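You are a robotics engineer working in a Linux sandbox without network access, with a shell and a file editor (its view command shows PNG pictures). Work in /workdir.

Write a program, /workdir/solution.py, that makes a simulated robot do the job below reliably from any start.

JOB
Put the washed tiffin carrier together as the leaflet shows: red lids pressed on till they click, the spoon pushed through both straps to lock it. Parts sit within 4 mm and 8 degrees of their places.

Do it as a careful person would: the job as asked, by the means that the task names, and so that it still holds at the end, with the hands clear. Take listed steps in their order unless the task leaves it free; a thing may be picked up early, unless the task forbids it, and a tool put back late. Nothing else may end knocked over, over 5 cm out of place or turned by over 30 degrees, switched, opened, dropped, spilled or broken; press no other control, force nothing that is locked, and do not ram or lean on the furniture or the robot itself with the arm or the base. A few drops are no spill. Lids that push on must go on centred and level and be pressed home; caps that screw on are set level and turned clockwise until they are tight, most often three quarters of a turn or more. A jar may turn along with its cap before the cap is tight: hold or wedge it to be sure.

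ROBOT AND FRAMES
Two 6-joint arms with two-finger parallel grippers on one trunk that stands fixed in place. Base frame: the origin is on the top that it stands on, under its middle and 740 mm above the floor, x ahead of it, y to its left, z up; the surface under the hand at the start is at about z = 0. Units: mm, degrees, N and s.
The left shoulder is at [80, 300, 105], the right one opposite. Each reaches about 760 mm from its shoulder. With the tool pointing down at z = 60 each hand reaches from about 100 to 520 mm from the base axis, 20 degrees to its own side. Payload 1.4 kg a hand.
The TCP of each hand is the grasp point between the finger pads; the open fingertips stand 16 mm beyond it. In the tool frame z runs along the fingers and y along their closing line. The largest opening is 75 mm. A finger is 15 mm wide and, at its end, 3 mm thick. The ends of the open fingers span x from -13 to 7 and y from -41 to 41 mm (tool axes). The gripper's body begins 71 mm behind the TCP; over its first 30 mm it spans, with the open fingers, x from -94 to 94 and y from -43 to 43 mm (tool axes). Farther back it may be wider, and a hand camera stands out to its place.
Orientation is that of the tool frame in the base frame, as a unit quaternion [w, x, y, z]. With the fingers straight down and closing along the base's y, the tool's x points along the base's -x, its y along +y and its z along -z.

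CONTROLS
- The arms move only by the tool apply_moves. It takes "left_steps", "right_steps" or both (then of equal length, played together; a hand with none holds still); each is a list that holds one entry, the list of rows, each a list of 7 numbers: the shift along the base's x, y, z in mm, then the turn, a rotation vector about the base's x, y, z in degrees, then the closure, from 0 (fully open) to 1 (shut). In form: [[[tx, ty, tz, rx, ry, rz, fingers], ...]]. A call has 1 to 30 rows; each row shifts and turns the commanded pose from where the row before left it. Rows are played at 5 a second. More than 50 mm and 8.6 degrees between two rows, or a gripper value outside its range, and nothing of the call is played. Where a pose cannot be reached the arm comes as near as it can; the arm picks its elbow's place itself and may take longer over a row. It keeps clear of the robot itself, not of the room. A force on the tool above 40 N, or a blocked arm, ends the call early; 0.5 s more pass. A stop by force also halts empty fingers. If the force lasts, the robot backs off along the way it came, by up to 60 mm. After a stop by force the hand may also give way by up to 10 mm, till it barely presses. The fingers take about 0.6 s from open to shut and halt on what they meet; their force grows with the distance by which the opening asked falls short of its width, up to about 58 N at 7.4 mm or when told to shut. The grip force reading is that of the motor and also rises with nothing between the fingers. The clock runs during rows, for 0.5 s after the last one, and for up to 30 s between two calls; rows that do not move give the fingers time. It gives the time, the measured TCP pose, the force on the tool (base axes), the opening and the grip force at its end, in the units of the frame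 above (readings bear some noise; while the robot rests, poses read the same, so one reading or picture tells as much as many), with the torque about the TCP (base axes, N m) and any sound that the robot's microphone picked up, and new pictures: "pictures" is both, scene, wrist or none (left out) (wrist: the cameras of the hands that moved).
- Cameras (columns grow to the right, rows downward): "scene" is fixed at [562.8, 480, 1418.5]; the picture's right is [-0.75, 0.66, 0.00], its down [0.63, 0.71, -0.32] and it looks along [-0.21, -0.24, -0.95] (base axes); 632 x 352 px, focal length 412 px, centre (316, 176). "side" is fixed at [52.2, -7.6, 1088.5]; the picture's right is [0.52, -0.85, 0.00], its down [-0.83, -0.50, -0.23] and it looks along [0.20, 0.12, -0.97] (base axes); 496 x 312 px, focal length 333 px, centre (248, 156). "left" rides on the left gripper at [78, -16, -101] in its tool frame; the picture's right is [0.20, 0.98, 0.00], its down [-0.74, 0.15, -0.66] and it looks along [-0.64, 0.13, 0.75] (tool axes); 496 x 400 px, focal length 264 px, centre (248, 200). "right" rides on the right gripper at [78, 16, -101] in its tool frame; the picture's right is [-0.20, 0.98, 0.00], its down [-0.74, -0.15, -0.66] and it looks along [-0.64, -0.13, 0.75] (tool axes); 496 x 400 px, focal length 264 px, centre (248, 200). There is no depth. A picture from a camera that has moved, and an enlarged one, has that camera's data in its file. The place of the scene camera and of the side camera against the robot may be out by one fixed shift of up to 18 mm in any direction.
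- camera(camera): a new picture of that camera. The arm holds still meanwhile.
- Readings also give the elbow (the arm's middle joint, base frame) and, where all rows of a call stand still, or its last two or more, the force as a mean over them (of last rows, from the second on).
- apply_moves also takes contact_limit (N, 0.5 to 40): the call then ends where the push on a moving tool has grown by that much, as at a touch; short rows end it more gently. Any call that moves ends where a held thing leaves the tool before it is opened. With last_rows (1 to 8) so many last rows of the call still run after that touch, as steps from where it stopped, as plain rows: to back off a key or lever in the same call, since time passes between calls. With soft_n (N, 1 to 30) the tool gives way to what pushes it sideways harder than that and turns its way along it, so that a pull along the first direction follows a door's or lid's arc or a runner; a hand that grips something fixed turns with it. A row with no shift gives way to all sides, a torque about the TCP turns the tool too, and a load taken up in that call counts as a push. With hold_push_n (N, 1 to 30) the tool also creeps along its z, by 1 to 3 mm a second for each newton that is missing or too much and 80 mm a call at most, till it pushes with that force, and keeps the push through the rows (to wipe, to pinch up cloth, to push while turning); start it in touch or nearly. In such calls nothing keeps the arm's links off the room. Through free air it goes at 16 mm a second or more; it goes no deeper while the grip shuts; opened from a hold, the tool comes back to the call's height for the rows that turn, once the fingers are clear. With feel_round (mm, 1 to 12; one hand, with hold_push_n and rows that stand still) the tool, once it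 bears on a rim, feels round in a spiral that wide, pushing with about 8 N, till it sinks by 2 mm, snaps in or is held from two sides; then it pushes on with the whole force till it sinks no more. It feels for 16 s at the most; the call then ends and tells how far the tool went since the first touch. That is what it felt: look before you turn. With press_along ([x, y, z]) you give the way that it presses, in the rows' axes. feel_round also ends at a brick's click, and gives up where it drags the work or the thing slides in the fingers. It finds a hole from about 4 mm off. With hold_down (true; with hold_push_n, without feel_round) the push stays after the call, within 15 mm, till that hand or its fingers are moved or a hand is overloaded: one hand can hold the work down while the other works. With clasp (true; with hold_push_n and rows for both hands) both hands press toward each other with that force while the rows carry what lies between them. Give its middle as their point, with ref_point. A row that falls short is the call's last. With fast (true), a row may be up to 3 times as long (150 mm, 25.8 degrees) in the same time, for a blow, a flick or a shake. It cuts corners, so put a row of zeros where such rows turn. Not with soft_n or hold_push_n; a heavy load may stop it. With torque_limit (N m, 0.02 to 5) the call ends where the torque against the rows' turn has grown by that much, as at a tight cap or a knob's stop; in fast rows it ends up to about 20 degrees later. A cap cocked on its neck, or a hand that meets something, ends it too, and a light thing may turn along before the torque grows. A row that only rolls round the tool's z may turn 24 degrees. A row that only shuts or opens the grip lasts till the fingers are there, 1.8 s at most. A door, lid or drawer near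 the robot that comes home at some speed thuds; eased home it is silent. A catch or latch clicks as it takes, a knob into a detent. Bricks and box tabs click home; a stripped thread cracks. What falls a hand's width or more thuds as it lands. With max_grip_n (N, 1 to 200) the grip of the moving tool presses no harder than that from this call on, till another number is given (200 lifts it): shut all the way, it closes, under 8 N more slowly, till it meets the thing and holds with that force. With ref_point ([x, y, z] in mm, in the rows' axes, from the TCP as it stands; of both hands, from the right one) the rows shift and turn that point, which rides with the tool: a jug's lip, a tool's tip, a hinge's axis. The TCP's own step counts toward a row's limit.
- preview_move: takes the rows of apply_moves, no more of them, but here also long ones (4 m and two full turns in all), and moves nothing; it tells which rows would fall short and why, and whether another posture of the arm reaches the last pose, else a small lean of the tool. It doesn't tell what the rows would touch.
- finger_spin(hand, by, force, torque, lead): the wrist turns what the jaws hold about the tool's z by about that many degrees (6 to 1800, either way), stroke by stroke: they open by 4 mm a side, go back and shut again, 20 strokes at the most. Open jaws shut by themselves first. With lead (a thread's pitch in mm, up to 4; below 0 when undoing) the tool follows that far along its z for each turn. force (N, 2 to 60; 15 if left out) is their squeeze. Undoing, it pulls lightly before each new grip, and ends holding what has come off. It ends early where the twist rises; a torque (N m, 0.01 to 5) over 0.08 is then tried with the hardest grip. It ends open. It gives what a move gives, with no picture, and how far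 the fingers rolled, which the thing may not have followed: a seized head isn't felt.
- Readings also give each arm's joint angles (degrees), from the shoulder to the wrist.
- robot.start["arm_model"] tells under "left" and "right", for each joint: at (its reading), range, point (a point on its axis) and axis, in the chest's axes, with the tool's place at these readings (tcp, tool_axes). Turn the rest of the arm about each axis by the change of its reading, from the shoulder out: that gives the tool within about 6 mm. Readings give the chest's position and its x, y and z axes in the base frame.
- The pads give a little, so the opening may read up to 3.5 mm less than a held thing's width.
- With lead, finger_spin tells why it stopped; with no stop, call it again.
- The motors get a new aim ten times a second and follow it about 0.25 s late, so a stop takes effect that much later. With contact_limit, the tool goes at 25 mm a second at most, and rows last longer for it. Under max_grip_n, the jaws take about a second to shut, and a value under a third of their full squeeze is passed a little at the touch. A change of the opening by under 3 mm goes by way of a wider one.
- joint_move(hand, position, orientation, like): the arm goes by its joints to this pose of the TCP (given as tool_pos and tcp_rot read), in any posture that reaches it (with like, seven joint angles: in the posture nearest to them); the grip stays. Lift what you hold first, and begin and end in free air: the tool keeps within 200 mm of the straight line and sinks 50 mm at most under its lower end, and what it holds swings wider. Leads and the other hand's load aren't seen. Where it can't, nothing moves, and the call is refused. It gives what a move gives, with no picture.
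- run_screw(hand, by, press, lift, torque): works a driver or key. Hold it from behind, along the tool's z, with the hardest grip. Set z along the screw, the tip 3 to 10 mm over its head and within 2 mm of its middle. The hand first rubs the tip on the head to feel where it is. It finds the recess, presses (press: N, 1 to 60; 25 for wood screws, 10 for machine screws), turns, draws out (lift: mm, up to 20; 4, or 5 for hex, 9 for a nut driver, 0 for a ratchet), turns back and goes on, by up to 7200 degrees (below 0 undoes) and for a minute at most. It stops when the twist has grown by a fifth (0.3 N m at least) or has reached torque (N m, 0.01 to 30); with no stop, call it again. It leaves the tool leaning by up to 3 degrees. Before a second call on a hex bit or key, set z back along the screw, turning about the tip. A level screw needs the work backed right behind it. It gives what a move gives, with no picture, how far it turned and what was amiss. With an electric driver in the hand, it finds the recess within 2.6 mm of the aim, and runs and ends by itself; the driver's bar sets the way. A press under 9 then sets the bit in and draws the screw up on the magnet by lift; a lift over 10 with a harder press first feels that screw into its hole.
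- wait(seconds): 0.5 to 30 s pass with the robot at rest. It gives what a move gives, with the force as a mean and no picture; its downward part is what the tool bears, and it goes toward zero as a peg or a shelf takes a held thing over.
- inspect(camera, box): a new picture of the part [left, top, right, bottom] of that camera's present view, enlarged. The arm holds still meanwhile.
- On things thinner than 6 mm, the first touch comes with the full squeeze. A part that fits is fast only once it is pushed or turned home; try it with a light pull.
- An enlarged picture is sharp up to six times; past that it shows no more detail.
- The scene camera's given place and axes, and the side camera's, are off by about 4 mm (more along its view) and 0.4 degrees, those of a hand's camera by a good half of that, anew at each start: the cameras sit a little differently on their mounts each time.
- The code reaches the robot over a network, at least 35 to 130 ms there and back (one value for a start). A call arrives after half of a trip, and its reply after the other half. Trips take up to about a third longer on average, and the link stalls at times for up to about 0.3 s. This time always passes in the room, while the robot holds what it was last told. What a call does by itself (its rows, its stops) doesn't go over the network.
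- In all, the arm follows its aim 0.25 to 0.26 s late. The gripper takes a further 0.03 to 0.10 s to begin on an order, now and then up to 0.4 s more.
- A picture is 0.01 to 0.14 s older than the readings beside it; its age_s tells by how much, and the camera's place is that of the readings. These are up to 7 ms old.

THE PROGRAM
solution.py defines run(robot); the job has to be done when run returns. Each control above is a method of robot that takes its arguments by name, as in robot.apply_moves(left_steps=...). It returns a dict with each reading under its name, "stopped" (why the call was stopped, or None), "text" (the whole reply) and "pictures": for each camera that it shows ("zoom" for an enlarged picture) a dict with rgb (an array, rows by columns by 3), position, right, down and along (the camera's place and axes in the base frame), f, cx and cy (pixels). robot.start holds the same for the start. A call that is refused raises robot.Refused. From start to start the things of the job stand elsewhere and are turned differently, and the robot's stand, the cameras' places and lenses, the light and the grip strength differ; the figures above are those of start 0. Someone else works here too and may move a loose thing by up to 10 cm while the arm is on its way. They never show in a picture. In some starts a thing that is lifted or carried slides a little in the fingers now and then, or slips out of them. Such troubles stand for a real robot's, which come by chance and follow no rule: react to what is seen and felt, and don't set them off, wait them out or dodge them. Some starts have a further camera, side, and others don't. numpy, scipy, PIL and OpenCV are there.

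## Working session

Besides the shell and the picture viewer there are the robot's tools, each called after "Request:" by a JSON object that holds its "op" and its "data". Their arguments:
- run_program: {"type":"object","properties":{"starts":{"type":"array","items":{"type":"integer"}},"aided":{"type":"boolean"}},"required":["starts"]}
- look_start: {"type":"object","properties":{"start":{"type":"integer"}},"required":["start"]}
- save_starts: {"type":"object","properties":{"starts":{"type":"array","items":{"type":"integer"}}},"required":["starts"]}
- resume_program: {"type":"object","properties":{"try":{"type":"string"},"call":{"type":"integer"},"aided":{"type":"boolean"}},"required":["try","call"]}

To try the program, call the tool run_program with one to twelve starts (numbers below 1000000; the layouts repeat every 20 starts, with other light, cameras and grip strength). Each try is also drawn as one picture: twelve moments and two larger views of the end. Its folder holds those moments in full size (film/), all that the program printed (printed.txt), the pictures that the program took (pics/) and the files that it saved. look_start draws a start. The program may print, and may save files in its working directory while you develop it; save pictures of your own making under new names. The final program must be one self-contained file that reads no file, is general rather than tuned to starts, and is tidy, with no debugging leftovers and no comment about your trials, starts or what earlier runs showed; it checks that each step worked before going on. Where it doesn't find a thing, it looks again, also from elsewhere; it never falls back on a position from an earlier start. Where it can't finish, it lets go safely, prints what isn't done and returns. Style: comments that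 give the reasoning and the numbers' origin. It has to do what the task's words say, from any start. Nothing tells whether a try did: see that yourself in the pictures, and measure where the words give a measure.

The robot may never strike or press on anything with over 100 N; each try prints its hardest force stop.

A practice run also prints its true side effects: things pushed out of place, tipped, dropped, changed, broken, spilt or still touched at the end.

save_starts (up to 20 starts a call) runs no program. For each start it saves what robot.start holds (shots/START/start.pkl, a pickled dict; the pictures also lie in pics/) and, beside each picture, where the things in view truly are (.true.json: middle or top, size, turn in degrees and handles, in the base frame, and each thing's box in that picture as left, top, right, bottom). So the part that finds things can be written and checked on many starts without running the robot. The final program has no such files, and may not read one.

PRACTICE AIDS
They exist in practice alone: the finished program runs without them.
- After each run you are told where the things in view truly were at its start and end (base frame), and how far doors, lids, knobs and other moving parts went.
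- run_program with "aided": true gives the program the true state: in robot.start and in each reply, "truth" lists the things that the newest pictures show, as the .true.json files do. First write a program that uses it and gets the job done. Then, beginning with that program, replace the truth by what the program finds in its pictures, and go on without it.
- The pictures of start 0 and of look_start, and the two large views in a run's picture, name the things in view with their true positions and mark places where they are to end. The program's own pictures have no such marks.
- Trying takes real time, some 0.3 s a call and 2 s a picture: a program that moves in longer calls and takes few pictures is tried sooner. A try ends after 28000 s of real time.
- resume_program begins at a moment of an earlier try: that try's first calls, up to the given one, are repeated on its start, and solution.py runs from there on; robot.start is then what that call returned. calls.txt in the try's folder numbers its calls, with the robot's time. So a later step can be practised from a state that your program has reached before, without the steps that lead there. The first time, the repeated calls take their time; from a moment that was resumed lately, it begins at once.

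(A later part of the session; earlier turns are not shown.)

```bash
cd /workdir; sed -n 228,250p src/h_handling.py; cat src/i_job.py src/j_run.py src/d_kinds.py
```

```text
    def look_over(self, arm, top, near):
        """Make sure where a part or a stack stands. A tilted hand's camera doesn't see what is right below it."""
        for looker, posture in ((arm, near), (self.other(arm), REST)):
            views = self.views_of(looker, top, posture)[:9:4]
            if len(views):
                self.rest(self.other(looker))
            for view in views:
                self.travel(looker, view)
                if self.look_at_stack(looker, self.photograph(looker, *top.lineage), top, PUSHED):
                    return self.rest(self.other(arm))
        raise Lost(top.footing)

    def look_at_held(self, picture, looker, part, slips=True):
        """The grip's width tells that the part is there, so a poorer fit will do."""
        return self.see(picture, looker.camera, part, in_hand(SLID, part) if slips else None, enough=SEEN - 0.1)

    def look_at_seat(self, arm, seat):
        """Update the part and what it goes onto. Seen in one picture, the two share that camera's errors."""
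        part, stack = seat.part, [] if seat.base is self.room else [seat.base]
        seen = expected = False
        self.belief.loosen(part, in_hand(CREPT, part))
        for looker in filter(None, (arm, self.watcher)):

# ======================================================================================
# The job
# ======================================================================================

THINGS = (YELLOW_TRAY, CREAM_TRAY, FRAME, TWO_WELL_TIN, TWO_WELL_TIN, GROOVED_TIN, *[POT] * 4, *[POT_LID] * 4,
          LONG_DIVIDER, SHORT_DIVIDER, FLAT_LID, KNOB_LID, HANDLE, SPOON)
HANDLE_LEVEL = 163.0  # the top of the knob, on which the handle's plate lies


def follow_leaflet(frame, put):
    """Go through the leaflet's steps. `put` fills a seat, and returns the part that is then in it."""
    def tier(kind, below):
        step = 4.0 if below is frame else below.kind.height - TIN_FOOT
        level = below.place[2] - frame.place[2] + step
        # A tin's prongs have to take the straps between them, and then its foot has to nest.
        gates = (6,) if kind is KNOB_LID else (STRAP_TOP - level - (kind.height - 14), 6)
        return put(Seat(kind, below, (0, 0, step), gates, 1.6, STRAP_TOP + 10 - level, frame))

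    def fill(tin):
        pots = [put(Seat(POT, tin, (0, side * WELL, TIN_FLOOR), (3,), 2.2, 65)) for side in BOTH]
        for side, pot in zip(BOTH, pots):
            # A lid would pass the tin's rim with only 2 mm to spare, so it comes down nearer to the middle.
            put(Seat(POT_LID, pot, (0, 0, POT_HEIGHT - POT_LID_SKIRT), (8,), 1.2, guide=tin, swerve=-2.5 * side))
        return tin

    deep = tier(GROOVED_TIN, fill(tier(TWO_WELL_TIN, frame)))
    floor = (0, 0, TIN_FLOOR)
    put(Grooves(LONG_DIVIDER, deep, floor, (GROOVE_TOP - TIN_FLOOR,), 0.7, 72, early=9))
    put(Grooves(SHORT_DIVIDER, deep, floor, (GROOVE_TOP - TIN_FLOOR, DIVIDER_HEIGHT / 2), 0.7, 72, yaw=90, early=6))
    put(Seat(FLAT_LID, deep, (0, 0, TIN_FLOOR + DIVIDER_HEIGHT), (25, 3), 1.9, 55))
    tier(KNOB_LID, fill(tier(TWO_WELL_TIN, deep)))
    put(Seat(HANDLE, frame, (0, 0, HANDLE_LEVEL), (STRAP_TOP - HANDLE_LEVEL, 3), 1.6, 35))
    gates = [strap - SPOON_TIP - Windows.HOME for strap in (STRAP_OUT, -STRAP_IN)]
    put(Windows(SPOON, frame, (0, 0, (WINDOW_LOW + WINDOW_HIGH) / 2), gates, 1.5, gates[0] + 22))


class Job(Handling):
    def __init__(self, robot):
        super().__init__(robot)
        self.undone = list(THINGS[3:])

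    def clear_hands(self):
        """Open the empty hands that are down among the things, and raise them."""
        for arm in self.arms:
            if arm.tool.place[2] < 260:
                with contextlib.suppress(Trouble):  # if it can't rise, the next move plans its own way out
                    if not arm.held and arm.opening < arm.width + 1:
                        self.set_opening(arm, arm.width + LET_GO)
                    self.withdraw(arm, 40)

    def persist(self, step, *arguments):
        """Do a step; if something goes amiss, find out how things stand now and do it again."""
        trouble = None
        for attempt in range(8):
            try:
                if trouble:
                    self.clear_hands()
                    if isinstance(trouble, Lost):
                        self.refind(trouble.part)
                    elif attempt % 2 == 0:
                        self.put_down()
                return step(*arguments)
            except Trouble as error:
                trouble = error
                say("TROUBLE", error)
        raise trouble

    def put_down(self):
        """Stand a held part on the table, so that it can be taken anew."""
        for arm in self.arms:
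            if arm.held:
                best, most = None, -np.inf
                for place in self.stands(arm.held):
                    seat = self.table_seat(arm.held.kind, place)
                    ease = self.rate_seat(arm, seat, inverse(arm.held.local)[None]).max()
                    if ease > most:
                        best, most = seat, ease
                    if most > 0:
                        break
                if best is None:
                    raise Trouble(f"there is no place to put the {arm.held.kind.name} down")
                self.place(arm, best)

    def put(self, seat):
        def step():
            if seat.base.footing in self.missing:
                self.known(FRAME)
            arm = next((arm for arm in self.arms if arm.held), None)
            askew = seat.part in self.parts and seat.part.parent is seat.base
            self.place(arm or self.fetch(seat, [seat.part] if askew else self.known(seat.kind)), seat)
            return seat.part

        part = self.persist(step)
        self.undone.remove(seat.kind)
        for arm in self.arms:
            arm.shunned.clear()
        return part

    def learn_arm(self, arm):
        frame = self.known(FRAME)[0]
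        self.rest(self.other(arm))
        self.calibrate(arm, frame)
        return frame

    def rehearse(self, place, tolls):
        """What the hardest step would lack if the frame stood at this place. `tolls` holds one for each kind and arm."""
        def put(seat):
            if seat.kind in tolls:
                eases = [(self.rate_seat(arm, seat, seat.kind.grips) - seat.kind.costs).max() for arm in self.arms]
                lacks.append(AMPLE * (seat.kind is not LONG_DIVIDER) - max(eases - tolls[seat.kind]))  # it passes close by a strap anywhere
            self.parts.append(Part(seat.kind, seat.base, inverse(seat.base.pose) @ seat.pose @ seat.on_way(seat.way, 0)))
            return self.parts[-1]

        real, self.parts, lacks = self.parts, [Part(FRAME, None, place)], [0.0]
        follow_leaflet(self.parts[0], put)
        self.parts = real
        say("rehearse", place[:3, 3], round(yaw_of(place)), np.array(lacks))
        return max(lacks)

    def site_frame(self):
        """Leave the frame where it stands, unless a later step would be hard or out of reach there."""
        self.put_down()
        frame, tolls = self.known(FRAME)[0], {}
        # Small parts are easily passed from hand to hand; for a large one there may be no room on the table.
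        for kind in (TWO_WELL_TIN, GROOVED_TIN, KNOB_LID, LONG_DIVIDER, SHORT_DIVIDER, HANDLE, SPOON):
            takes = self.rate_picks(self.known(kind)[0]).max(axis=(1, 2)) > 0
            tolls[kind] = np.where(takes, 0, 6 if kind.circle else 0.5)
        lack = self.rehearse(frame.pose, tolls)
        if lack > AMPLE / 2:
            self.move_aside(frame, lambda place: self.rehearse(place, tolls), lack - 1.5)
        return frame

    def prepare(self):
        self.survey(THINGS)
        for arm in self.arms:
            self.persist(self.learn_arm, arm)
        return self.persist(self.site_frame)

    def assemble(self, frame):
        follow_leaflet(frame, self.put)
        for arm in self.arms:
            self.rest(arm)

    def give_up(self):
        """Leave the hands empty and clear, as far as that can be done."""
        for step in (self.clear_hands, self.put_down, *[functools.partial(self.rest, arm) for arm in self.arms]):
            with contextlib.suppress(Trouble):
                step()


def run(robot):
    job = Job(robot)
    try:
        job.assemble(job.prepare())
        print("The tiffin carrier is put together and locked.")
    except (Trouble, Missing, robot.Refused) as reason:
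        job.give_up()
        print(f"Not done, because {reason}. Still to be put in: {', '.join(kind.name for kind in job.undone) or 'nothing'}.")

# ======================================================================================
# The kinds of parts, and the ways to take hold of them
# ======================================================================================

FINGER_END = np.array([(7, 0, 16), (-5, 0, 16)], float)  # the two corners of a fingertip


def pinch(x, y, low, heading, tilt):
    """The tool's pose that has the pads at x, y and the fingers' lowest corner at the level `low`."""
    turn = hand_turn(heading, tilt)
    pad = carry(turn, (0, 0, 9))
    return shifted(turn, (x - pad[0], y - pad[1], low - carry(turn, FINGER_END)[:, 2].min()))


class Kind:
    """A kind of thing.

    It looks the same after a turn by `period` (0 if it is round), and its edges at the height
    `level` make up its outline from above. `grips` are tool poses in its axes, each with a cost
    (mm of clearance worth giving for it); between the pads it is `width` wide, or `thinnest`.
    """

    def __init__(self, name, shape, period, level=0.0, width=0.0, grips=(), colour=None, thinnest=None):
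        self.name, self.shape, self.period, self.level = name, shape, period, level
        self.width, self.thinnest, self.colour = width, thinnest or width, colour
        self.flat = np.ptp(shape.bounds[:, 1]) < 4
        self.turns = np.array([upright(0, 0, 0, yaw) for yaw in range(0, 360, period or 12)])
        self.grips = np.array([grip for grip, _ in grips])
        self.costs = np.array([cost for _, cost in grips])
        self.balls = balls_round(shape, 5.0) if grips else None
        self.height = shape.bounds[1, 2]
        self.radius = norm(shape.points[:, :2]).max(initial=0)
        points, tangents, labels = shape.edges_seen_from(np.array([1.0, 1.0, 1e5]))
        top, radii = (np.abs(points[:, 2] - level) < 1.3) & (np.abs(tangents[:, 2]) < 0.1), norm(points[:, :2])
        self.circle = top.any() and np.ptp(radii[top]) < 3.5
        if self.circle:
            top &= radii > radii[top].max() - 0.5  # an inner edge may be lost in glare
        self.plan, self.plan_tangents, self.plan_labels = points[top] * (1, 1, 0), tangents[top], labels[top]

    def fills(self, opening):
        """Whether shut fingers that stop at this opening hold the thing; the pads give by up to 3.5 mm."""
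        return max(self.thinnest - 4.5, 0.8) < opening < self.width + 4

    def covers(self, points):
        """Which of these points lie above or below the thing."""
        low, high = self.shape.bounds[:, :2]
        return norm(points[:, :2]) < high[1] if self.circle else ((points[:, :2] > low) & (points[:, :2] < high)).all(axis=1)


def round_grips(*lows):
    return [(pinch(0, 0, low, 0, tilt), abs(tilt - 15) / 25 + extra)
            for low, extra in lows for tilt in (-20, -10, 0, 10, 20, 30, 38, 46)]


def rim_grips(height):
    """Across the wall. A tilted fin lies less far along the curved wall than an upright one."""
    middle = (TIN_RADIUS + TIN_INSIDE) / 2
    return [(pinch(middle * np.cos(np.radians(angle)), middle * np.sin(np.radians(angle)), height - 17, angle + way, tilt),
             abs(tilt - 28) / 10)
            for angle in range(30, 151, 12) for way in (-90, 90) for tilt in (10, 20, 28, 36, 44)]


def strap_grips():
    return [(pinch((STRAP_IN + STRAP_OUT) / 2, 0, 150, heading, tilt), abs(tilt - 30) / 20)
            for heading in (-90, 90) for tilt in (0, 10, 20, 30, 40, 50)]


def divider_grips():
    return [(pinch(x, 0, DIVIDER_HEIGHT - 10, 0, tilt), abs(x) / 20 + abs(tilt - 15) / 25)
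            for x in (-30, -26, -22, -18, -10, 0, 12) for tilt in (0, 7, 10, 13, 16, 20, 26, 34, 42)]


def bar_grips():
    """The bar is round, so the hand may also lean round it, which takes the wrist away from a wall."""
    bar = pose((0, 0, 48))
    return [(bar @ pose(turn=(roll, 0, 0)) @ inverse(bar) @ pinch(x, 0, 37, 0, tilt), abs(x) / 10 + abs(tilt - 25) / 25 + abs(roll) / 7)
            for x, roll in ((-24, 0), (-12, 0), (0, 0), (12, 0), (0, -14), (0, 14)) for tilt in (0, 10, 20, 28, 36, 44, 52)]


def spoon_grips():
    """Across the bowl, which stays outside the straps; from behind it, the camera looks along the shaft.

    Grips across the shaft serve to move it, the shallow ones where it lies flat on the table.
    """
    bowl = [(pinch(SPOON_BOWL + 2, 0, -6.5, heading, tilt), abs(tilt - 25) / 25 + extra)
            for heading, extra in ((180, 0), (0, 4)) for tilt in (-10, 0, 10, 18, 26, 34, 42)]
    return bowl + [(pinch(x, 0, low, heading, tilt), abs(x - 5) / 60 + abs(tilt) / 40 + extra) for x in (-45, -20, 5)
                   for heading in (0, 180) for low, tilt, extra in ((-5.5, 0, 0), (-5.5, 15, 0), (-6.5, 30, 0), (-2, 0, 1.5))]


# Hue, its spread (degrees) and least saturation.
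RED, ORANGE, YELLOW, GREEN = (358, 14, 0.35), (23, 12, 0.35), (45, 12, 0.45), (125, 35, 0.25)

FRAME = Kind("frame", frame_shape(), 180, 7.7, STRAP_OUT - STRAP_IN, strap_grips())
TWO_WELL_TIN = Kind("two-well tin", well_tin_shape(), 180, WELL_TIN, 2.6, rim_grips(WELL_TIN))
GROOVED_TIN = Kind("deep tin", deep_tin_shape(), 180, DEEP_TIN, 2.6, rim_grips(DEEP_TIN))
POT = Kind("pot", pot_shape(), 0, POT_HEIGHT, 45, round_grips((POT_HEIGHT - 14, 0), (POT_HEIGHT - 9, 1.5)))
POT_LID = Kind("red lid", pot_lid_shape(), 0, POT_LID_HEIGHT, 52, round_grips((2.5, 0)), RED)
LONG_DIVIDER = Kind("long divider", divider_shape(104, True), 180, DIVIDER_HEIGHT, 3, divider_grips(), GREEN)
SHORT_DIVIDER = Kind("short divider", divider_shape(92, False), 180, DIVIDER_HEIGHT, 3, divider_grips(), ORANGE)
FLAT_LID = Kind("flat lid", lid_shape(55.5, 0, 2, 7.8, 4.5, 12.8, 14), 0, 2, 15.6, round_grips((4.5, 0)))
KNOB_LID = Kind("knobbed lid", lid_shape(60.5, TIN_FOOT, 8, 15.6, 9.4, 19.6, 21), 0, 8, 31.2, round_grips((10.5, 0)))
HANDLE = Kind("handle", handle_shape(), 180, 4, 16, bar_grips())
SPOON = Kind("spoon", spoon_shape(), 360, 1, 27, spoon_grips(), thinnest=9)
HOLDER, RESTS = Kind("holder", holder_shape(), 180), Kind("spoon rests", rests_shape(), 360)
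CREAM_TRAY = Kind("cream tray", tray_shape(165, 190), 180, TRAY_RIM)
YELLOW_TRAY = Kind("yellow tray", tray_shape(165, 170), 180, TRAY_RIM, colour=YELLOW)
ROOM = Kind("room", room_shape(), 360)
```

```bash
cd /workdir; cat src/d_planning0.py src/e_arm.py
```

```text
# ======================================================================================
# Keeping clear: the arm as balls, the room as solids, and ways between them
# ======================================================================================

FINGERS = {side: finger_shape(side) for side in BOTH}
PALMS = {side: palm_shape(side) for side in BOTH}
# The fingertips go into tight places and are covered finely, the rest more loosely.
FINGER_BALLS = np.vstack([balls_round(solid, slack) for solid, slack in zip(FINGERS[1].solids, (1.6, 3.5, 7.0))])
PALM_BALLS = {side: np.vstack([balls_round(solid, 7.0) for solid in PALMS[side].solids]) for side in BOTH}
MM_PER_DEGREE = np.array([8.0, 8.0, 7.0, 4.5, 3.2, 2.5])  # how far each joint swings the far end of the hand
CLEAR = 30.0  # clearances are worked out up to this
ROOMY = 24.0  # with this much the arm may go at full pace
AMPLE = 8.0  # close to the parts, more clearance than this is no better
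HOPELESS = -3.0  # the balls stand out of the hand by 2 to 7 mm, so a slight overlap need not be a touch


def link_rods(side, joints):
    """End points and radii of upper arm, elbow, forearm, wrist link and the motor of joint 5.

    The forearm is set off by 60 mm, and that motor stands out by 100 mm along its axis.
    """
    shoulder, elbow, knuckle, wrist, _ = arm_points(side, joints)
    axis = unit(np.cross(UP, (wrist - arm_foot(side)) * [1, 1, 0]))
    along, bend = unit(knuckle - elbow), np.radians(ELBOW_STRAIGHT)
    bump = elbow + 60 * (np.sin(bend) * along + np.cos(bend) * np.cross(along, axis))
    motor = wrist + 72 * np.cross(unit(wrist - knuckle), axis)
    return [(shoulder, elbow, 46.0), (elbow, bump, 55.0), (bump, knuckle, 40.0), (knuckle, wrist, 42.0), (wrist, motor, 43.0)]


class Obstacles:
    """Solids in the base frame, sorted out by their bounds before any exact distance is taken."""

    def __init__(self, solids):
        self.solids = list(solids)
        self.low, self.high = np.array([solid.bounds for solid in self.solids]).transpose(1, 0, 2)

    def clearance(self, middles, radii):
        """For each of several sets of balls, the least gap to anything."""
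        gaps = np.full(middles.shape[:2], CLEAR)
        reach = radii + CLEAR
        low, high = (middles - reach[:, None]).transpose(2, 0, 1), (middles + reach[:, None]).transpose(2, 0, 1)
        near = ((low.min(axis=2).T[:, None] < self.high) & (high.max(axis=2).T[:, None] > self.low)).all(axis=2)
        for index in np.flatnonzero(near.any(axis=0)):
            sets = np.flatnonzero(near[:, index])
            close = np.ones((len(sets), len(radii)), bool)
            for axis in range(3):
                close &= (low[axis, sets] < self.high[index, axis]) & (high[axis, sets] > self.low[index, axis])
            which, ball = np.nonzero(close)
            if len(ball):
                gap = self.solids[index].distance(middles[sets[which], ball]) - radii[ball]
                gaps[sets[which], ball] = np.minimum(gaps[sets[which], ball], gap)
        return gaps.min(axis=1)


class Reach:
    """What one arm can do among obstacles, with a given opening and load (balls in the tool's axes).

    Joint angles are meant as the arm reads them; `offsets` and `mount` turn them into the true pose.
    `shunned` are postures in which the arm has met something that the solids don't show.
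    """

    def __init__(self, side, offsets, mount, solids, opening, load=None, shunned=()):
        self.side, self.offsets, self.mount, self.shunned = side, offsets, mount, shunned
        self.obstacles = Obstacles(solids)
        fingers = [FINGER_BALLS * (1, s, 1, 1) + (0, s * opening / 2, 0, 0) for s in BOTH]
        self.balls = np.vstack(fingers + [PALM_BALLS[side]] + ([] if load is None else [load]))
        # The wrist motor is always close to the forearm; what sticks out may swing into the own arm.
        self.outer = norm(self.balls[:, :3] - (-44, 0, -166)) > 110

    def joints(self, tools):
        return joints_for(self.side, inverse(self.mount) @ tools) - self.offsets

    def tools(self, joints):
        return self.mount @ tool_pose(self.side, joints + self.offsets)

    def room(self, joints):
        return np.minimum(joint_room(joints), joint_room(joints + self.offsets))

    def clearance(self, joints):
        """The least gap (mm) between arm, hand or load and anything else, for a stack of postures."""
        return np.concatenate([self._clearance(joints[k:k + 100]) for k in range(0, len(joints), 100)] + [[]])

    def _clearance(self, joints):
        hand = carry(self.tools(joints), self.balls[:, :3])
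        gap = self.obstacles.clearance(hand, self.balls[:, 3])
        rods = link_rods(self.side, joints + self.offsets)
        shares = [np.linspace(0.45, 1, 5), np.array([1.0]), np.linspace(0.15, 1, 7), np.array([1.0]), np.array([0.5, 1.0])]
        links = np.concatenate([a[:, None] + share[:, None] * (b - a)[:, None]
                                for (a, b, _), share in zip(rods, shares)], axis=1)
        radii = np.concatenate([[rod[2]] * len(share) for rod, share in zip(rods, shares)])
        gap = np.minimum(gap, self.obstacles.clearance(carry(self.mount, links), radii))
        outer, sizes = hand[:, self.outer][:, ::3], self.balls[self.outer, 3][::3]
        for (a, b, radius), spare in ((rods[0], 15), (rods[2], -10)):
            own = segment_gap(outer, a[:, None], b[:, None]) - sizes - radius - spare
            gap = np.minimum(gap, own.min(axis=1))
        for posture in self.shunned:
            gap = np.minimum(gap, norm((joints - posture) * MM_PER_DEGREE) / 2.5 - 2)
        # Near joint 1's axis a small step of the wrist would swing the whole arm round.
        return np.minimum(gap, norm((rods[3][1] - arm_foot(self.side))[:, :2]) - 70)

    def ease(self, tools):
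        """For rows of tool poses: the least clearance along each row, less a toll near the joints' limits.

        An elbow that is nearly straight has to swing far for a small step, which makes the hand unsteady.
        """
        joints = self.joints(tools)
        room, bend = self.room(joints).min(axis=1), joints[..., 2].min(axis=1) - JOINT_LOW[2]
        gaps = np.where(room > 1, 1.5 * AMPLE, -np.inf)
        for k in range(tools.shape[1]):
            alive = gaps > HOPELESS
            gaps[alive] = np.minimum(gaps[alive], self.clearance(joints[alive, k]))
        return np.where(gaps > HOPELESS, gaps - np.maximum(1.5 * (5 - room), (22 - bend) / 3).clip(0), -np.inf)

    def lead(self, start):
        """Postures that lead out of a tight place, along the straight line of the tool with most room."""
        if self.clearance(start[None])[0] >= ROOMY:
            return [start]
        ways = unit([way for way in itertools.product((-1, 0, 1), (-1, 0, 1), (0, 1)) if any(way)])
        tool = self.tools(start)
        flat = upright(0, 0, 0, yaw_of(tool))[:3, :3]
        joints = self.joints(np.array([[shifted(tool, flat @ way * far) for far in range(10, 170, 10)] for way in ways]))
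        gaps = np.full(joints.shape[:2], -np.inf)
        within = self.room(joints) > 1
        gaps[within] = self.clearance(joints[within])
        least = np.minimum.accumulate(gaps, axis=1)
        worths = np.minimum(least, 12) + np.minimum(gaps, ROOMY + 2) / 2 - np.arange(gaps.shape[1]) / 20
        way, far = np.unravel_index(np.argmax(worths), worths.shape)
        if not np.isfinite(worths[way, far]):
            return [start]
        return [start, *joints[way, far % 7:far + 1:7]]

    def route(self, start, goal):
        """Postures that lead from start to goal in straight joint moves, or None."""
        ends = self.clearance(np.array([start, goal]))
        if self.clearance(np.linspace(start, goal, int(norm((goal - start) * MM_PER_DEGREE) / 10) + 3)).min() >= min(ends.min(), ROOMY) - 1 > 8:
            return [start, goal]
        first, last = self.lead(start), self.lead(goal)
        middle = self.way(first[-1], last[-1], ROOMY) or self.way(first[-1], last[-1], 10.0)
        return middle and first[:-1] + middle + last[-2::-1]

    def way(self, start, goal, margin):
        """Postures that lead from start to goal with a margin, or None.

        Two trees of free moves grow toward each other. Next to its ends, which may lie in tight
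        places, the way needs only as much room as these have.
        """
        ends = np.array([start, goal])
        tight = self.clearance(ends)
        tight = np.minimum(0.8 * tight, tight - 1)

        def free_part(a, b):
            """How much of the move from a to b is free (0 to 1)."""
            shares = np.linspace(0, 1, int(norm((b - a) * MM_PER_DEGREE) / 14) + 2)[1:]
            for first in range(0, len(shares), 24):
                joints = a + shares[first:first + 24, None] * (b - a)
                needed = (tight + 0.1 * norm((joints[:, None] - ends) * MM_PER_DEGREE)).min(axis=1)
                blocked = np.flatnonzero(self.clearance(joints) < np.minimum(needed, margin))
                if len(blocked):
                    return shares[first + blocked[0] - 1] if first + blocked[0] else 0.0
            return 1.0

        def grow(tree, aim):
            branch = min(tree, key=lambda chain: norm((chain[-1] - aim) * MM_PER_DEGREE))
            share = free_part(branch[-1], aim)
            if share > 0:
                tree.append(branch + [branch[-1] + (share if share == 1 else 0.8 * share) * (aim - branch[-1])])
            return share

        rng = np.random.default_rng(0)
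        trees, aim = ([[start]], [[goal]]), goal
        for attempt in range(600):
            first, second = trees[attempt % 2], trees[1 - attempt % 2]
            if grow(first, aim) > 0 and grow(second, first[-1][-1]) == 1:
                chain = trees[0][-1] + trees[1][-1][-2::-1]
                break
            spread = rng.choice([60, 150, 300]) / MM_PER_DEGREE
            aim = second[rng.integers(len(second))][-1] + rng.normal(size=6) * spread
            aim = np.clip(aim, JOINT_LOW + 2 + np.abs(self.offsets), JOINT_HIGH - 2 - np.abs(self.offsets))
        else:
            return None
        for _ in range(12 if len(chain) > 2 else 0):  # cut corners
            (i, j), (u, v) = np.sort(rng.choice(len(chain) - 1, 2, replace=False)), rng.random(2)
            a, b = chain[i] + u * (chain[i + 1] - chain[i]), chain[j] + v * (chain[j + 1] - chain[j])
            if free_part(a, b) == 1:
                chain = chain[:i + 1] + [a, b] + chain[j + 1:]
        short, at = [chain[0]], 0
        while at < len(chain) - 1:
            at = next(k for k in range(len(chain) - 1, at, -1) if k == at + 1 or free_part(chain[at], chain[k]) == 1)
            short.append(chain[at])
        return short

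# ======================================================================================
# The arms
# ======================================================================================

WIDE_OPEN = 75.0
# Upright over its foot, an arm hides little from the cameras and is out of the other's way.
REST = np.array([0.0, -15, 50, 25, 90, 0])
FOLDED = np.array([0.0, -32, 100, 62, 90, 0])  # the same for an arm that holds a part, which stays low
WOBBLE = np.array([0.6, 0.6, 0.6, 0.2, 0.2, 0.2])  # what fixed joint offsets leave unexplained (mm, degrees)
STICKING = np.array([0.1, 0.2, 0.2, 0.5, 0.5, 0.5])  # degrees by which friction holds each joint back
MOST_SAG = 12.0  # mm; more than the arm gives under its own weight and a part's


class Trouble(Exception):
    """A step didn't go as planned."""


class Lost(Trouble):
    """A part isn't where it was believed to be."""

    def __init__(self, part):
        super().__init__(f"the {part.kind.name} isn't where it was")
        self.part = part


class Missing(Exception):
    """A part can't be found at all."""


class Arm:
    """One arm: what it reads, what it was last told (`aim`), and what the filter makes of it."""

    def __init__(self, name, belief, reply):
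        self.name, self.side, self.belief = name, SIDE[name], belief
        # The readings are off most at the wrist: the tool is said to lie 2 to 6 degrees from them.
        self.links = belief.add(Links(self.side, self.joints_in(reply)), 0.6, 0.6, 0.6, 3.5, 1.6, 2.5, 3, 3, 3, 0.7, 0.7)
        self.tool = belief.add(Node(self.links, np.eye(4)), *WOBBLE)
        self.camera = belief.add(Node(self.tool, camera_mount(self.side)), 1.3, 1.3, 2.8, 0.2, 0.2, 0.2)
        self.aim, self.sag, self.opening, self.held = self.joints, np.zeros(6), WIDE_OPEN, None
        self.shunned = []
        self.note(reply)

    @property
    def joints(self):
        return self.links.joints

    def joints_in(self, reply):
        """The tool's pose is read more finely than the joint angles, so these are worked out from it."""
        w, x, y, z = reply[f"{self.name}_tcp_rot"]
        joints = joints_for(self.side, pose(reply[f"{self.name}_tool_pos"], Rotation.from_quat([x, y, z, w]).as_matrix()))
        listed = np.delete(reply[f"{self.name}_joint angles"], 2)
        return joints if np.abs(joints - listed).max() < 1.5 else listed

    def note(self, reply):
        joints = self.joints_in(reply)
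        moved = norm((joints - self.joints) * MM_PER_DEGREE)
        self.links.set_joints(joints)
        if moved > 1.5:
            # The offsets are learnt with the fingers pointing down, and hold less well far from that.
            tilt = 180 - lean_of(self.links.pose)
            self.belief.fade(self.tool, np.exp(-(moved + 20) / 300), WOBBLE * np.interp(tilt, (35, 60), (1, 3.5)))
        self.width = reply[f"{self.name}_grip_width"]
        self.force = np.array(reply[f"{self.name}_contact_force"])

    def joints_to(self, tool):
        """The readings at which the tool truly has this pose."""
        return joints_for(self.side, inverse(self.links.mount) @ tool @ inverse(self.tool.local)) - self.links.offsets

    def miss(self, tool, point):
        """How far a point of the tool is from where this pose has it, and the turn that is missing."""
        here = self.tool.pose
        return carry(tool, point) - carry(here, point), rotation_vector(tool[:3, :3] @ here[:3, :3].T)

    def swing(self, change):
        """How far a small change of the joints takes the hand; a degree of turn counts as 4 mm."""
        return norm(step_between(*tool_pose(self.side, np.array([self.joints, self.joints + change]))) * (1, 1, 1, 4, 4, 4))

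    def fingers(self):
        return [Placed(FINGERS[s], self.tool.pose @ pose((0, s * self.width / 2, 0))) for s in BOTH]

    def rods(self):
        rods = link_rods(self.side, self.joints + self.links.offsets)
        return [Rod(*carry(self.links.mount, [a, b]), radius) for a, b, radius in rods]

    def solids(self):
        return self.rods() + self.fingers() + [Placed(PALMS[self.side], self.tool.pose)]
```

```bash
cd /workdir; cat src/f_cell.py
```

```text
# ======================================================================================
# Moving and looking
# ======================================================================================

CLUTTER = 64.0  # a hand on its way stays above this level, in case a thing has been moved unseen
FIT_FLOOR = variances(0.15, 0.15, 0.15, 0.06, 0.06, 0.06)  # the shapes are no truer than this
SEEN = 0.62  # a part counts as seen if this share of its outline lies on edges
IN_VIEW = 0.3  # a picture that shows less of a part's outline can't tell that it has moved
PUSHED = variances(8, 8, 0, 0, 0, 8)  # how far a part may have been pushed along the table unseen


class Cell:
    """The robot and what it believes of the things around it."""

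    def __init__(self, robot):
        self.robot, self.belief = robot, Belief()
        self.arms = [Arm(name, self.belief, robot.start) for name in SIDE]
        self.parts, self.trays, self.room, self.stand = [], [], None, stand_solids()
        self.lenses = {name: Picture(data) for name, data in robot.start["pictures"].items()}
        self.heard, self.hazards = "", []
        for arm in self.arms:
            self.see_fingers(arm, self.lenses[arm.name])

    def other(self, arm):
        return self.arms[arm is self.arms[0]]

    def note(self, reply):
        for arm in self.arms:
            arm.note(reply)
        self.heard += f" {reply.get('heard') or ''}"

    # ---- what is in the way

    def solids(self, without=()):
        """The room and the parts, save those that ride on the given nodes."""
        room = [Placed(solid, thing.pose) for thing in [self.room, *self.trays] if thing for solid in thing.shape.solids]
        parts = [part.solid for part in self.parts if not any(part.rides_on(node) for node in without)]
        return self.stand + KEEP_OUT + room + parts + self.hazards

    def reach(self, arm, opening, without=(), load=None, extra=(), alone=False):
        """`alone` plans as if the other arm were at rest."""
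        solids = self.solids([arm.tool, *without]) + list(extra) + ([] if alone else self.other(arm).solids())
        return Reach(arm.side, arm.links.offsets, arm.links.mount, solids, opening, load, arm.shunned)

    def reach_on_the_way(self, arm, alone=False):
        load = None
        if arm.held:
            load = np.column_stack([carry(arm.held.local, arm.held.kind.balls[:, :3]), arm.held.kind.balls[:, 3]])
        return self.reach(arm, max(arm.width, arm.opening), load=load, alone=alone)

    # ---- moving

    def play(self, arm, postures, **options):
        """Command these postures one after the other, a row each. Returns what went amiss, if anything did."""
        closure = float(np.clip(1 - arm.opening / WIDE_OPEN, 0, 1))
        # What a row asks beyond a joint's limit is dropped without a word, and the rows after it would be off.
        postures = np.clip(postures, JOINT_LOW + (0.3, 0.3, -4, 0.3, 0.3, 0.3), JOINT_HIGH - 0.3)
        tools = tool_pose(arm.side, np.array([arm.aim, *postures]))
        turns = rotation_vector(tools[1:, :3, :3] @ np.swapaxes(tools[:-1, :3, :3], 1, 2))
        rows = [[*step, closure] for step in np.hstack([np.diff(tools[:, :3, 3], axis=0), turns]).round(4).tolist()]
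        for first in range(0, len(rows), 30):
            try:
                reply = self.robot.apply_moves(**{f"{arm.name}_steps": [rows[first:first + 30]]}, **options)
            except self.robot.Refused as refusal:
                raise Trouble(f"the robot refused a move: {refusal}")
            self.note(reply)
            stopped = reply["stopped"] or next((key for key in reply if "out of reach" in key), None)
            amiss = stopped or next((key for key in reply if "leant on" in key), None)
            # After a stop the rows count from where the arm is.
            arm.aim = arm.joints if stopped else postures[:first + 30][-1]
            if stopped and arm.held:
                self.pause()  # if the part has slipped out, the fingers need a moment to show it
            if arm.held and not arm.held.kind.fills(arm.width):
                part, arm.held = arm.held, None
                self.belief.hand_over(part, None)
                raise Lost(part)
            if amiss:
                arm.shunned.append(arm.joints)
                return amiss

    def pause(self):
        self.note(self.robot.wait(seconds=0.5))

    def set_opening(self, arm, opening):
        arm.opening = min(opening, WIDE_OPEN)
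        self.play(arm, [arm.aim, arm.aim])

    def travel(self, arm, goal):
        """Go to a posture by a free way."""
        if norm((goal - arm.joints) * MM_PER_DEGREE) < 15:
            return
        reach = self.reach_on_the_way(arm)
        reach.obstacles = Obstacles(reach.obstacles.solids + [Hull(corners((-2e3, 2e3), (-2e3, 2e3), (-9, CLUTTER - ROOMY)))])
        way = reach.route(arm.joints, goal)
        if way is None:
            raise Trouble(f"no free way for the {arm.name} arm")
        postures, arm.sag = [], np.zeros(6)  # what the joints give is another in each posture
        for a, b in zip(way, way[1:]):
            # Rows stay well under 50 mm and 8.6 degrees, and are shorter where there is little room.
            # They are halved at either end, and a row of rest follows, lest the trailing arm cut the corner.
            joints = np.linspace(a, b, 11)
            pace = np.clip(reach.clearance(joints[1:-1]).mean() / ROOMY, 0.3, 0.8 if arm.held else 1.0)
            tools = tool_pose(arm.side, joints)
            steps = inverse(tools[:-1]) @ tools[1:]
            count = int(10 * max(norm(steps[:, :3, 3]).max() / 44, norm(rotation_vector(steps)).max() / 7.8) / pace) + 1
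            shares = np.append(np.arange(count) + 0.5, [count, count]) / count
            postures += list(a + shares[:, None] * (b - a))
        ended = self.play(arm, postures)
        if ended:
            raise Trouble(f"the {arm.name} arm was stopped on its way: {ended}")
        # The rows are steps, so an error in the reckoning of the aim would stay. In free air the joints trail
        # their aim by their friction, give or take 4 mm in all; the more is left over, the surer it is an error.
        excess = arm.aim - arm.joints - STICKING * np.clip(postures[-1] - postures[-min(len(postures), 4)], -1, 1)
        arm.aim = arm.aim - np.interp(arm.swing(excess), (4, 8), (0.25, 1)) * excess

    def rest(self, arm):
        posture = FOLDED if arm.held else REST
        if norm((arm.joints - posture) * MM_PER_DEGREE) > 60:
            self.travel(arm, posture)

    def glide(self, arm, tool, point=(0, 0, 0), slack=0.3, **options):
        """Make a short move toward a true pose of the tool, so that above all `point` gets to its place.

        The wrist's joints stick most, and each of their jerks throws the tool a millimetre off. So
        they stay as they are while they are right within `slack` degrees, and the three big joints
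        make up for that. Each joint is aimed ahead by its friction; what is then left is taken for sag.
        """
        exact = arm.joints_to(tool)
        if joint_room(exact) < -4:
            raise Trouble(f"the {arm.name} arm can't reach that far")
        start = arm.joints
        moving = np.abs(exact - start) > [0, 0, 0, slack, slack, slack]
        goal = np.where(moving, exact, start)
        places = carry(tool_pose(arm.side, np.vstack([exact, goal + np.eye(4, 6, -1)])), [point])[:, 0]
        goal[:3] += np.linalg.solve((places[2:] - places[1]).T, places[0] - places[1])
        ahead = np.clip((goal - start) * [0.25, 0.25, 0.25, 9, 9, 9], -STICKING, STICKING)
        step = step_between(*tool_pose(arm.side, np.array([start, goal])))
        count = int(max(norm(step[:3]) / 8, norm(step[3:]) / 4)) + 1
        ended = self.play(arm, list(np.linspace(start, goal, count + 1)[1:] + ahead + arm.sag), **options)
        if not ended and norm(arm.force) < 16:
            sag = arm.sag + 0.4 * moving * (goal - arm.joints)
            arm.sag = sag * MOST_SAG / max(arm.swing(sag), MOST_SAG)
        return ended

    def settle(self, arm, tool, tolerance, point=(0, 0, 0), slack=0.5, tries=6):
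        """Glide till a point of the tool is within the tolerance of its place; its height counts half."""
        misses = []
        while True:
            shift, turn = arm.miss(tool, point)
            misses.append(norm(shift * (1, 1, 0.5)))
            if len(misses) > tries or (misses[-1] < tolerance and norm(turn) < 1.6 * slack):
                break
            ended = self.glide(arm, tool, point, slack)
            if ended:
                raise Trouble(f"the {arm.name} hand was stopped: {ended}")
        if min(misses) > tolerance + 2:
            raise Trouble(f"the {arm.name} hand doesn't get to where it is sent")

    # ---- looking

    def snap(self, name, box=None):
        if box is None:
            return Picture(self.robot.camera(camera=name)["pictures"][name])
        return Picture(self.robot.inspect(camera=name, box=[int(side) for side in box])["pictures"]["zoom"])

    def photograph(self, arm, *parts, settled=False, focus=None):
        """A picture of these parts, or of what is near a focus, enlarged to about two pixels a millimetre."""
        if not settled:
            self.pause()
        lens, size = self.lenses[arm.name], np.array(self.lenses[arm.name].rgb.shape[1::-1])
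        points = np.vstack([carry(part.pose, part.shape.points[::5]) for part in parts])
        if focus is not None:
            points = np.vstack([focus, points[norm(points - focus) < 125]])
        points = carry(inverse(arm.camera.pose), points)
        distance = max(points[:, 2].min(), 50)
        doubt = max(np.sqrt(np.trace(self.belief.doubt(part, arm.camera)[:3, :3])) for part in parts)
        low, high = np.clip(bounds_of(lens.pixels(points), (12 + 2 * doubt) * lens.f / distance), 0, size)
        share = max(((high - low) / size).max(), lens.f / distance / 2.2)
        if share > 0.75:
            return self.snap(arm.name)
        corner = np.clip((low + high - share * size) / 2, 0, size * (1 - share))
        return self.snap(arm.name, [*corner, *(corner + share * size)])

    def blockers(self, camera, part):
        """The solids that may stand between a camera and a part, in the camera's axes."""
        solids = self.stand + [other.solid for other in self.parts if other is not part]
        if self.room and part is not self.room:
            solids.append(Placed(self.room.shape.solids[0], self.room.pose))  # the leaflet
        for arm in self.arms:
            solids += arm.fingers() + [Placed(RAIL, arm.tool.pose)] if camera.rides_on(arm.camera) else arm.solids()
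        low, high = np.array([solid.bounds for solid in solids]).transpose(1, 0, 2)
        ends = carry(part.pose, bounds_of(part.shape.points))
        near = segment_gap((low + high) / 2, camera.place, ends.mean(axis=0)) < (norm(high - low) + norm(ends[1] - ends[0])) / 2
        back = inverse(camera.pose)
        return [(solid, back) for solid, chosen in zip(solids, near) if chosen]

    def see_fingers(self, arm, picture):
        """The fingers' outline tells how the camera sits on its mount."""
        guess, doubt = self.belief.relative(arm.tool, arm.camera)[0], self.belief.doubt(arm.tool, arm.camera) + FIT_FLOOR
        fit = fit_pose(picture, finger_edges(arm.width, arm.side), guess, doubt)
        if fit and fit.support > 0.45:
            self.belief.learn(arm.tool, arm.camera, fit.in_camera, fit.information, doubt)

    def see(self, picture, camera, part, play=None, loose=None, enough=SEEN):
        """Fit a part in a picture and learn from it. Returns the fit, or None if the part isn't there.

        If it doesn't fit well where it should be, it (or `loose`, on which it rides) may have
        shifted by `play`, a covariance in that one's axes.
        """
        def holds(fit, support):
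            return bool(fit) and fit.support >= support and fit.surprise < 30

        (guess, sway), blockers = self.belief.relative(part, camera), self.blockers(camera, part)
        doubt = self.belief.doubt(part, camera) + FIT_FLOOR
        fit = fit_pose(picture, part.shape, guess, doubt, blockers)
        if play is not None and not (holds(fit, 0.85) and fit.surprise < 10) and self.in_view(picture, camera, part) > IN_VIEW:
            sway = sway[:, (loose or part).slot]
            more = doubt + sway @ play @ sway.T
            wider = fit_pose(picture, part.shape, guess, more, blockers)
            # With this much freedom an outline always finds more to lie on, so it has to fit clearly better.
            to_beat = fit.score + (0.15 if holds(fit, enough) else 0.09) if fit else 0.0
            if holds(wider, max(enough + 0.03, SEEN)) and wider.count >= 45 and wider.score > to_beat:
                self.belief.loosen(loose or part, play)
                fit, doubt = wider, more
        if not holds(fit, enough):
            return None
        self.belief.learn(part, camera, fit.in_camera, fit.information, doubt)
        part.confirmed = True
        return fit

    def viewpoints(self, arm, spot, distances=(210, 290, 400), slopes=(20, 35, 50, 65, 80), askance=False):
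        """Free postures from which the hand's camera has a spot in view, just beyond the fingertips or beside what they hold."""
        tools = []
        for heading, slope, aside in itertools.product(range(0, 360, 20), slopes, (0, -24, 24) if arm.held or askance else [0]):
            # The camera looks 41 degrees ahead of the fingers; they leave its view free up to 8 degrees short of that.
            turn = hand_turn(heading + aside, 69 - slope)
            sight = rotation((0, 0, heading)) @ rotation((0, slope, 0)) @ [1, 0, 0]
            tools += [shifted(turn, spot - distance * sight - (turn @ arm.camera.local)[:3, 3]) for distance in distances]
        reach = self.reach_on_the_way(arm)
        tools = np.array(tools)
        tools = tools[(tools[:, 2, 3] > CLUTTER + 25) & (reach.room(reach.joints(tools)) > 6)]
        joints = reach.joints(tools)
        return joints[reach.clearance(joints) > 26]

    def in_view(self, picture, camera, part):
        """The share of a part's outline that a picture should show."""
        in_camera = self.belief.relative(part, camera)[0]
        shown = Outline(picture, part.shape, in_camera, self.blockers(camera, part)).count
        return shown / max(len(part.shape.edges_seen_from(inverse(in_camera)[:3, 3])[0]), 1)

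    def sights(self, arm, part, views):
        """For each posture: the share of a part that the hand's camera would see, and the camera's place in the part's axes."""
        shares, eyes, present = [], [], arm.joints
        for joints in views:
            arm.links.set_joints(joints)
            shares.append(self.in_view(self.lenses[arm.name], arm.camera, part))
            eyes.append(carry(inverse(part.pose), arm.camera.place))
        arm.links.set_joints(present)
        return np.array(shares), np.reshape(eyes, (-1, 3))

    def views_of(self, arm, part, near):
        """Postures from which a part shows well and from close by, the best first; `near` is where the arm goes next."""
        tool, reach = tool_pose(arm.side, near), self.reach_on_the_way(arm)
        back = unit(tool[:3, 0] * (1, 1, 0))
        views = joints_for(arm.side, np.array([shifted(tool, far * back + up * UP)
                                               for far in (50, 100, 160) for up in (-30, 0, 40)]))
        views = views[reach.room(views) > 2]
        views = np.vstack([views[reach.clearance(views) > 20], self.viewpoints(arm, carry(part.pose, (0, 0, part.kind.height / 2)))])
        views = views[np.argsort(norm((views - near) * MM_PER_DEGREE))[:60]]
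        shares, eyes = self.sights(arm, part, views)
        worths = np.minimum(shares, 0.75) - norm((views - near) * MM_PER_DEGREE) / 3000 - norm(eyes) / 2000
        return views[[k for k in np.argsort(-worths) if shares[k] > 0.2]]

    def calibrate(self, arm, frame):
        """Look at the frame and what stands round it from very different postures."""
        views = self.viewpoints(arm, carry(frame.pose, (0, 0, 60)), (270, 350, 430))
        taken = [views[np.argmin(norm((views - np.median(views, axis=0)) * MM_PER_DEGREE))]]
        # Should the frame have been moved since the survey, that mustn't be taken for an error of the cameras.
        self.belief.loosen(frame, variances(20, 20, 0, 0, 0, 10))
        sightings = 0
        for attempt in range(7):
            self.travel(arm, taken[-1])
            self.pause()
            picture = self.snap(arm.name)
            if self.see(picture, arm.camera, frame, PUSHED):
                sightings += 1
                for part in self.parts if sightings > 1 else ():
                    near = part.kind.radius and norm(part.place - arm.camera.place) < 450
                    if part is not frame and near and self.in_view(picture, arm.camera, part) > 0.7:
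                        self.see(picture, arm.camera, part, PUSHED, enough=0.7)
            if sightings == 4 or attempt - sightings >= 2:
                break
            taken.append(views[np.argmax(norm(views[:, None] - taken).min(axis=1))])
        if sightings < 2:
            raise Lost(frame)
```

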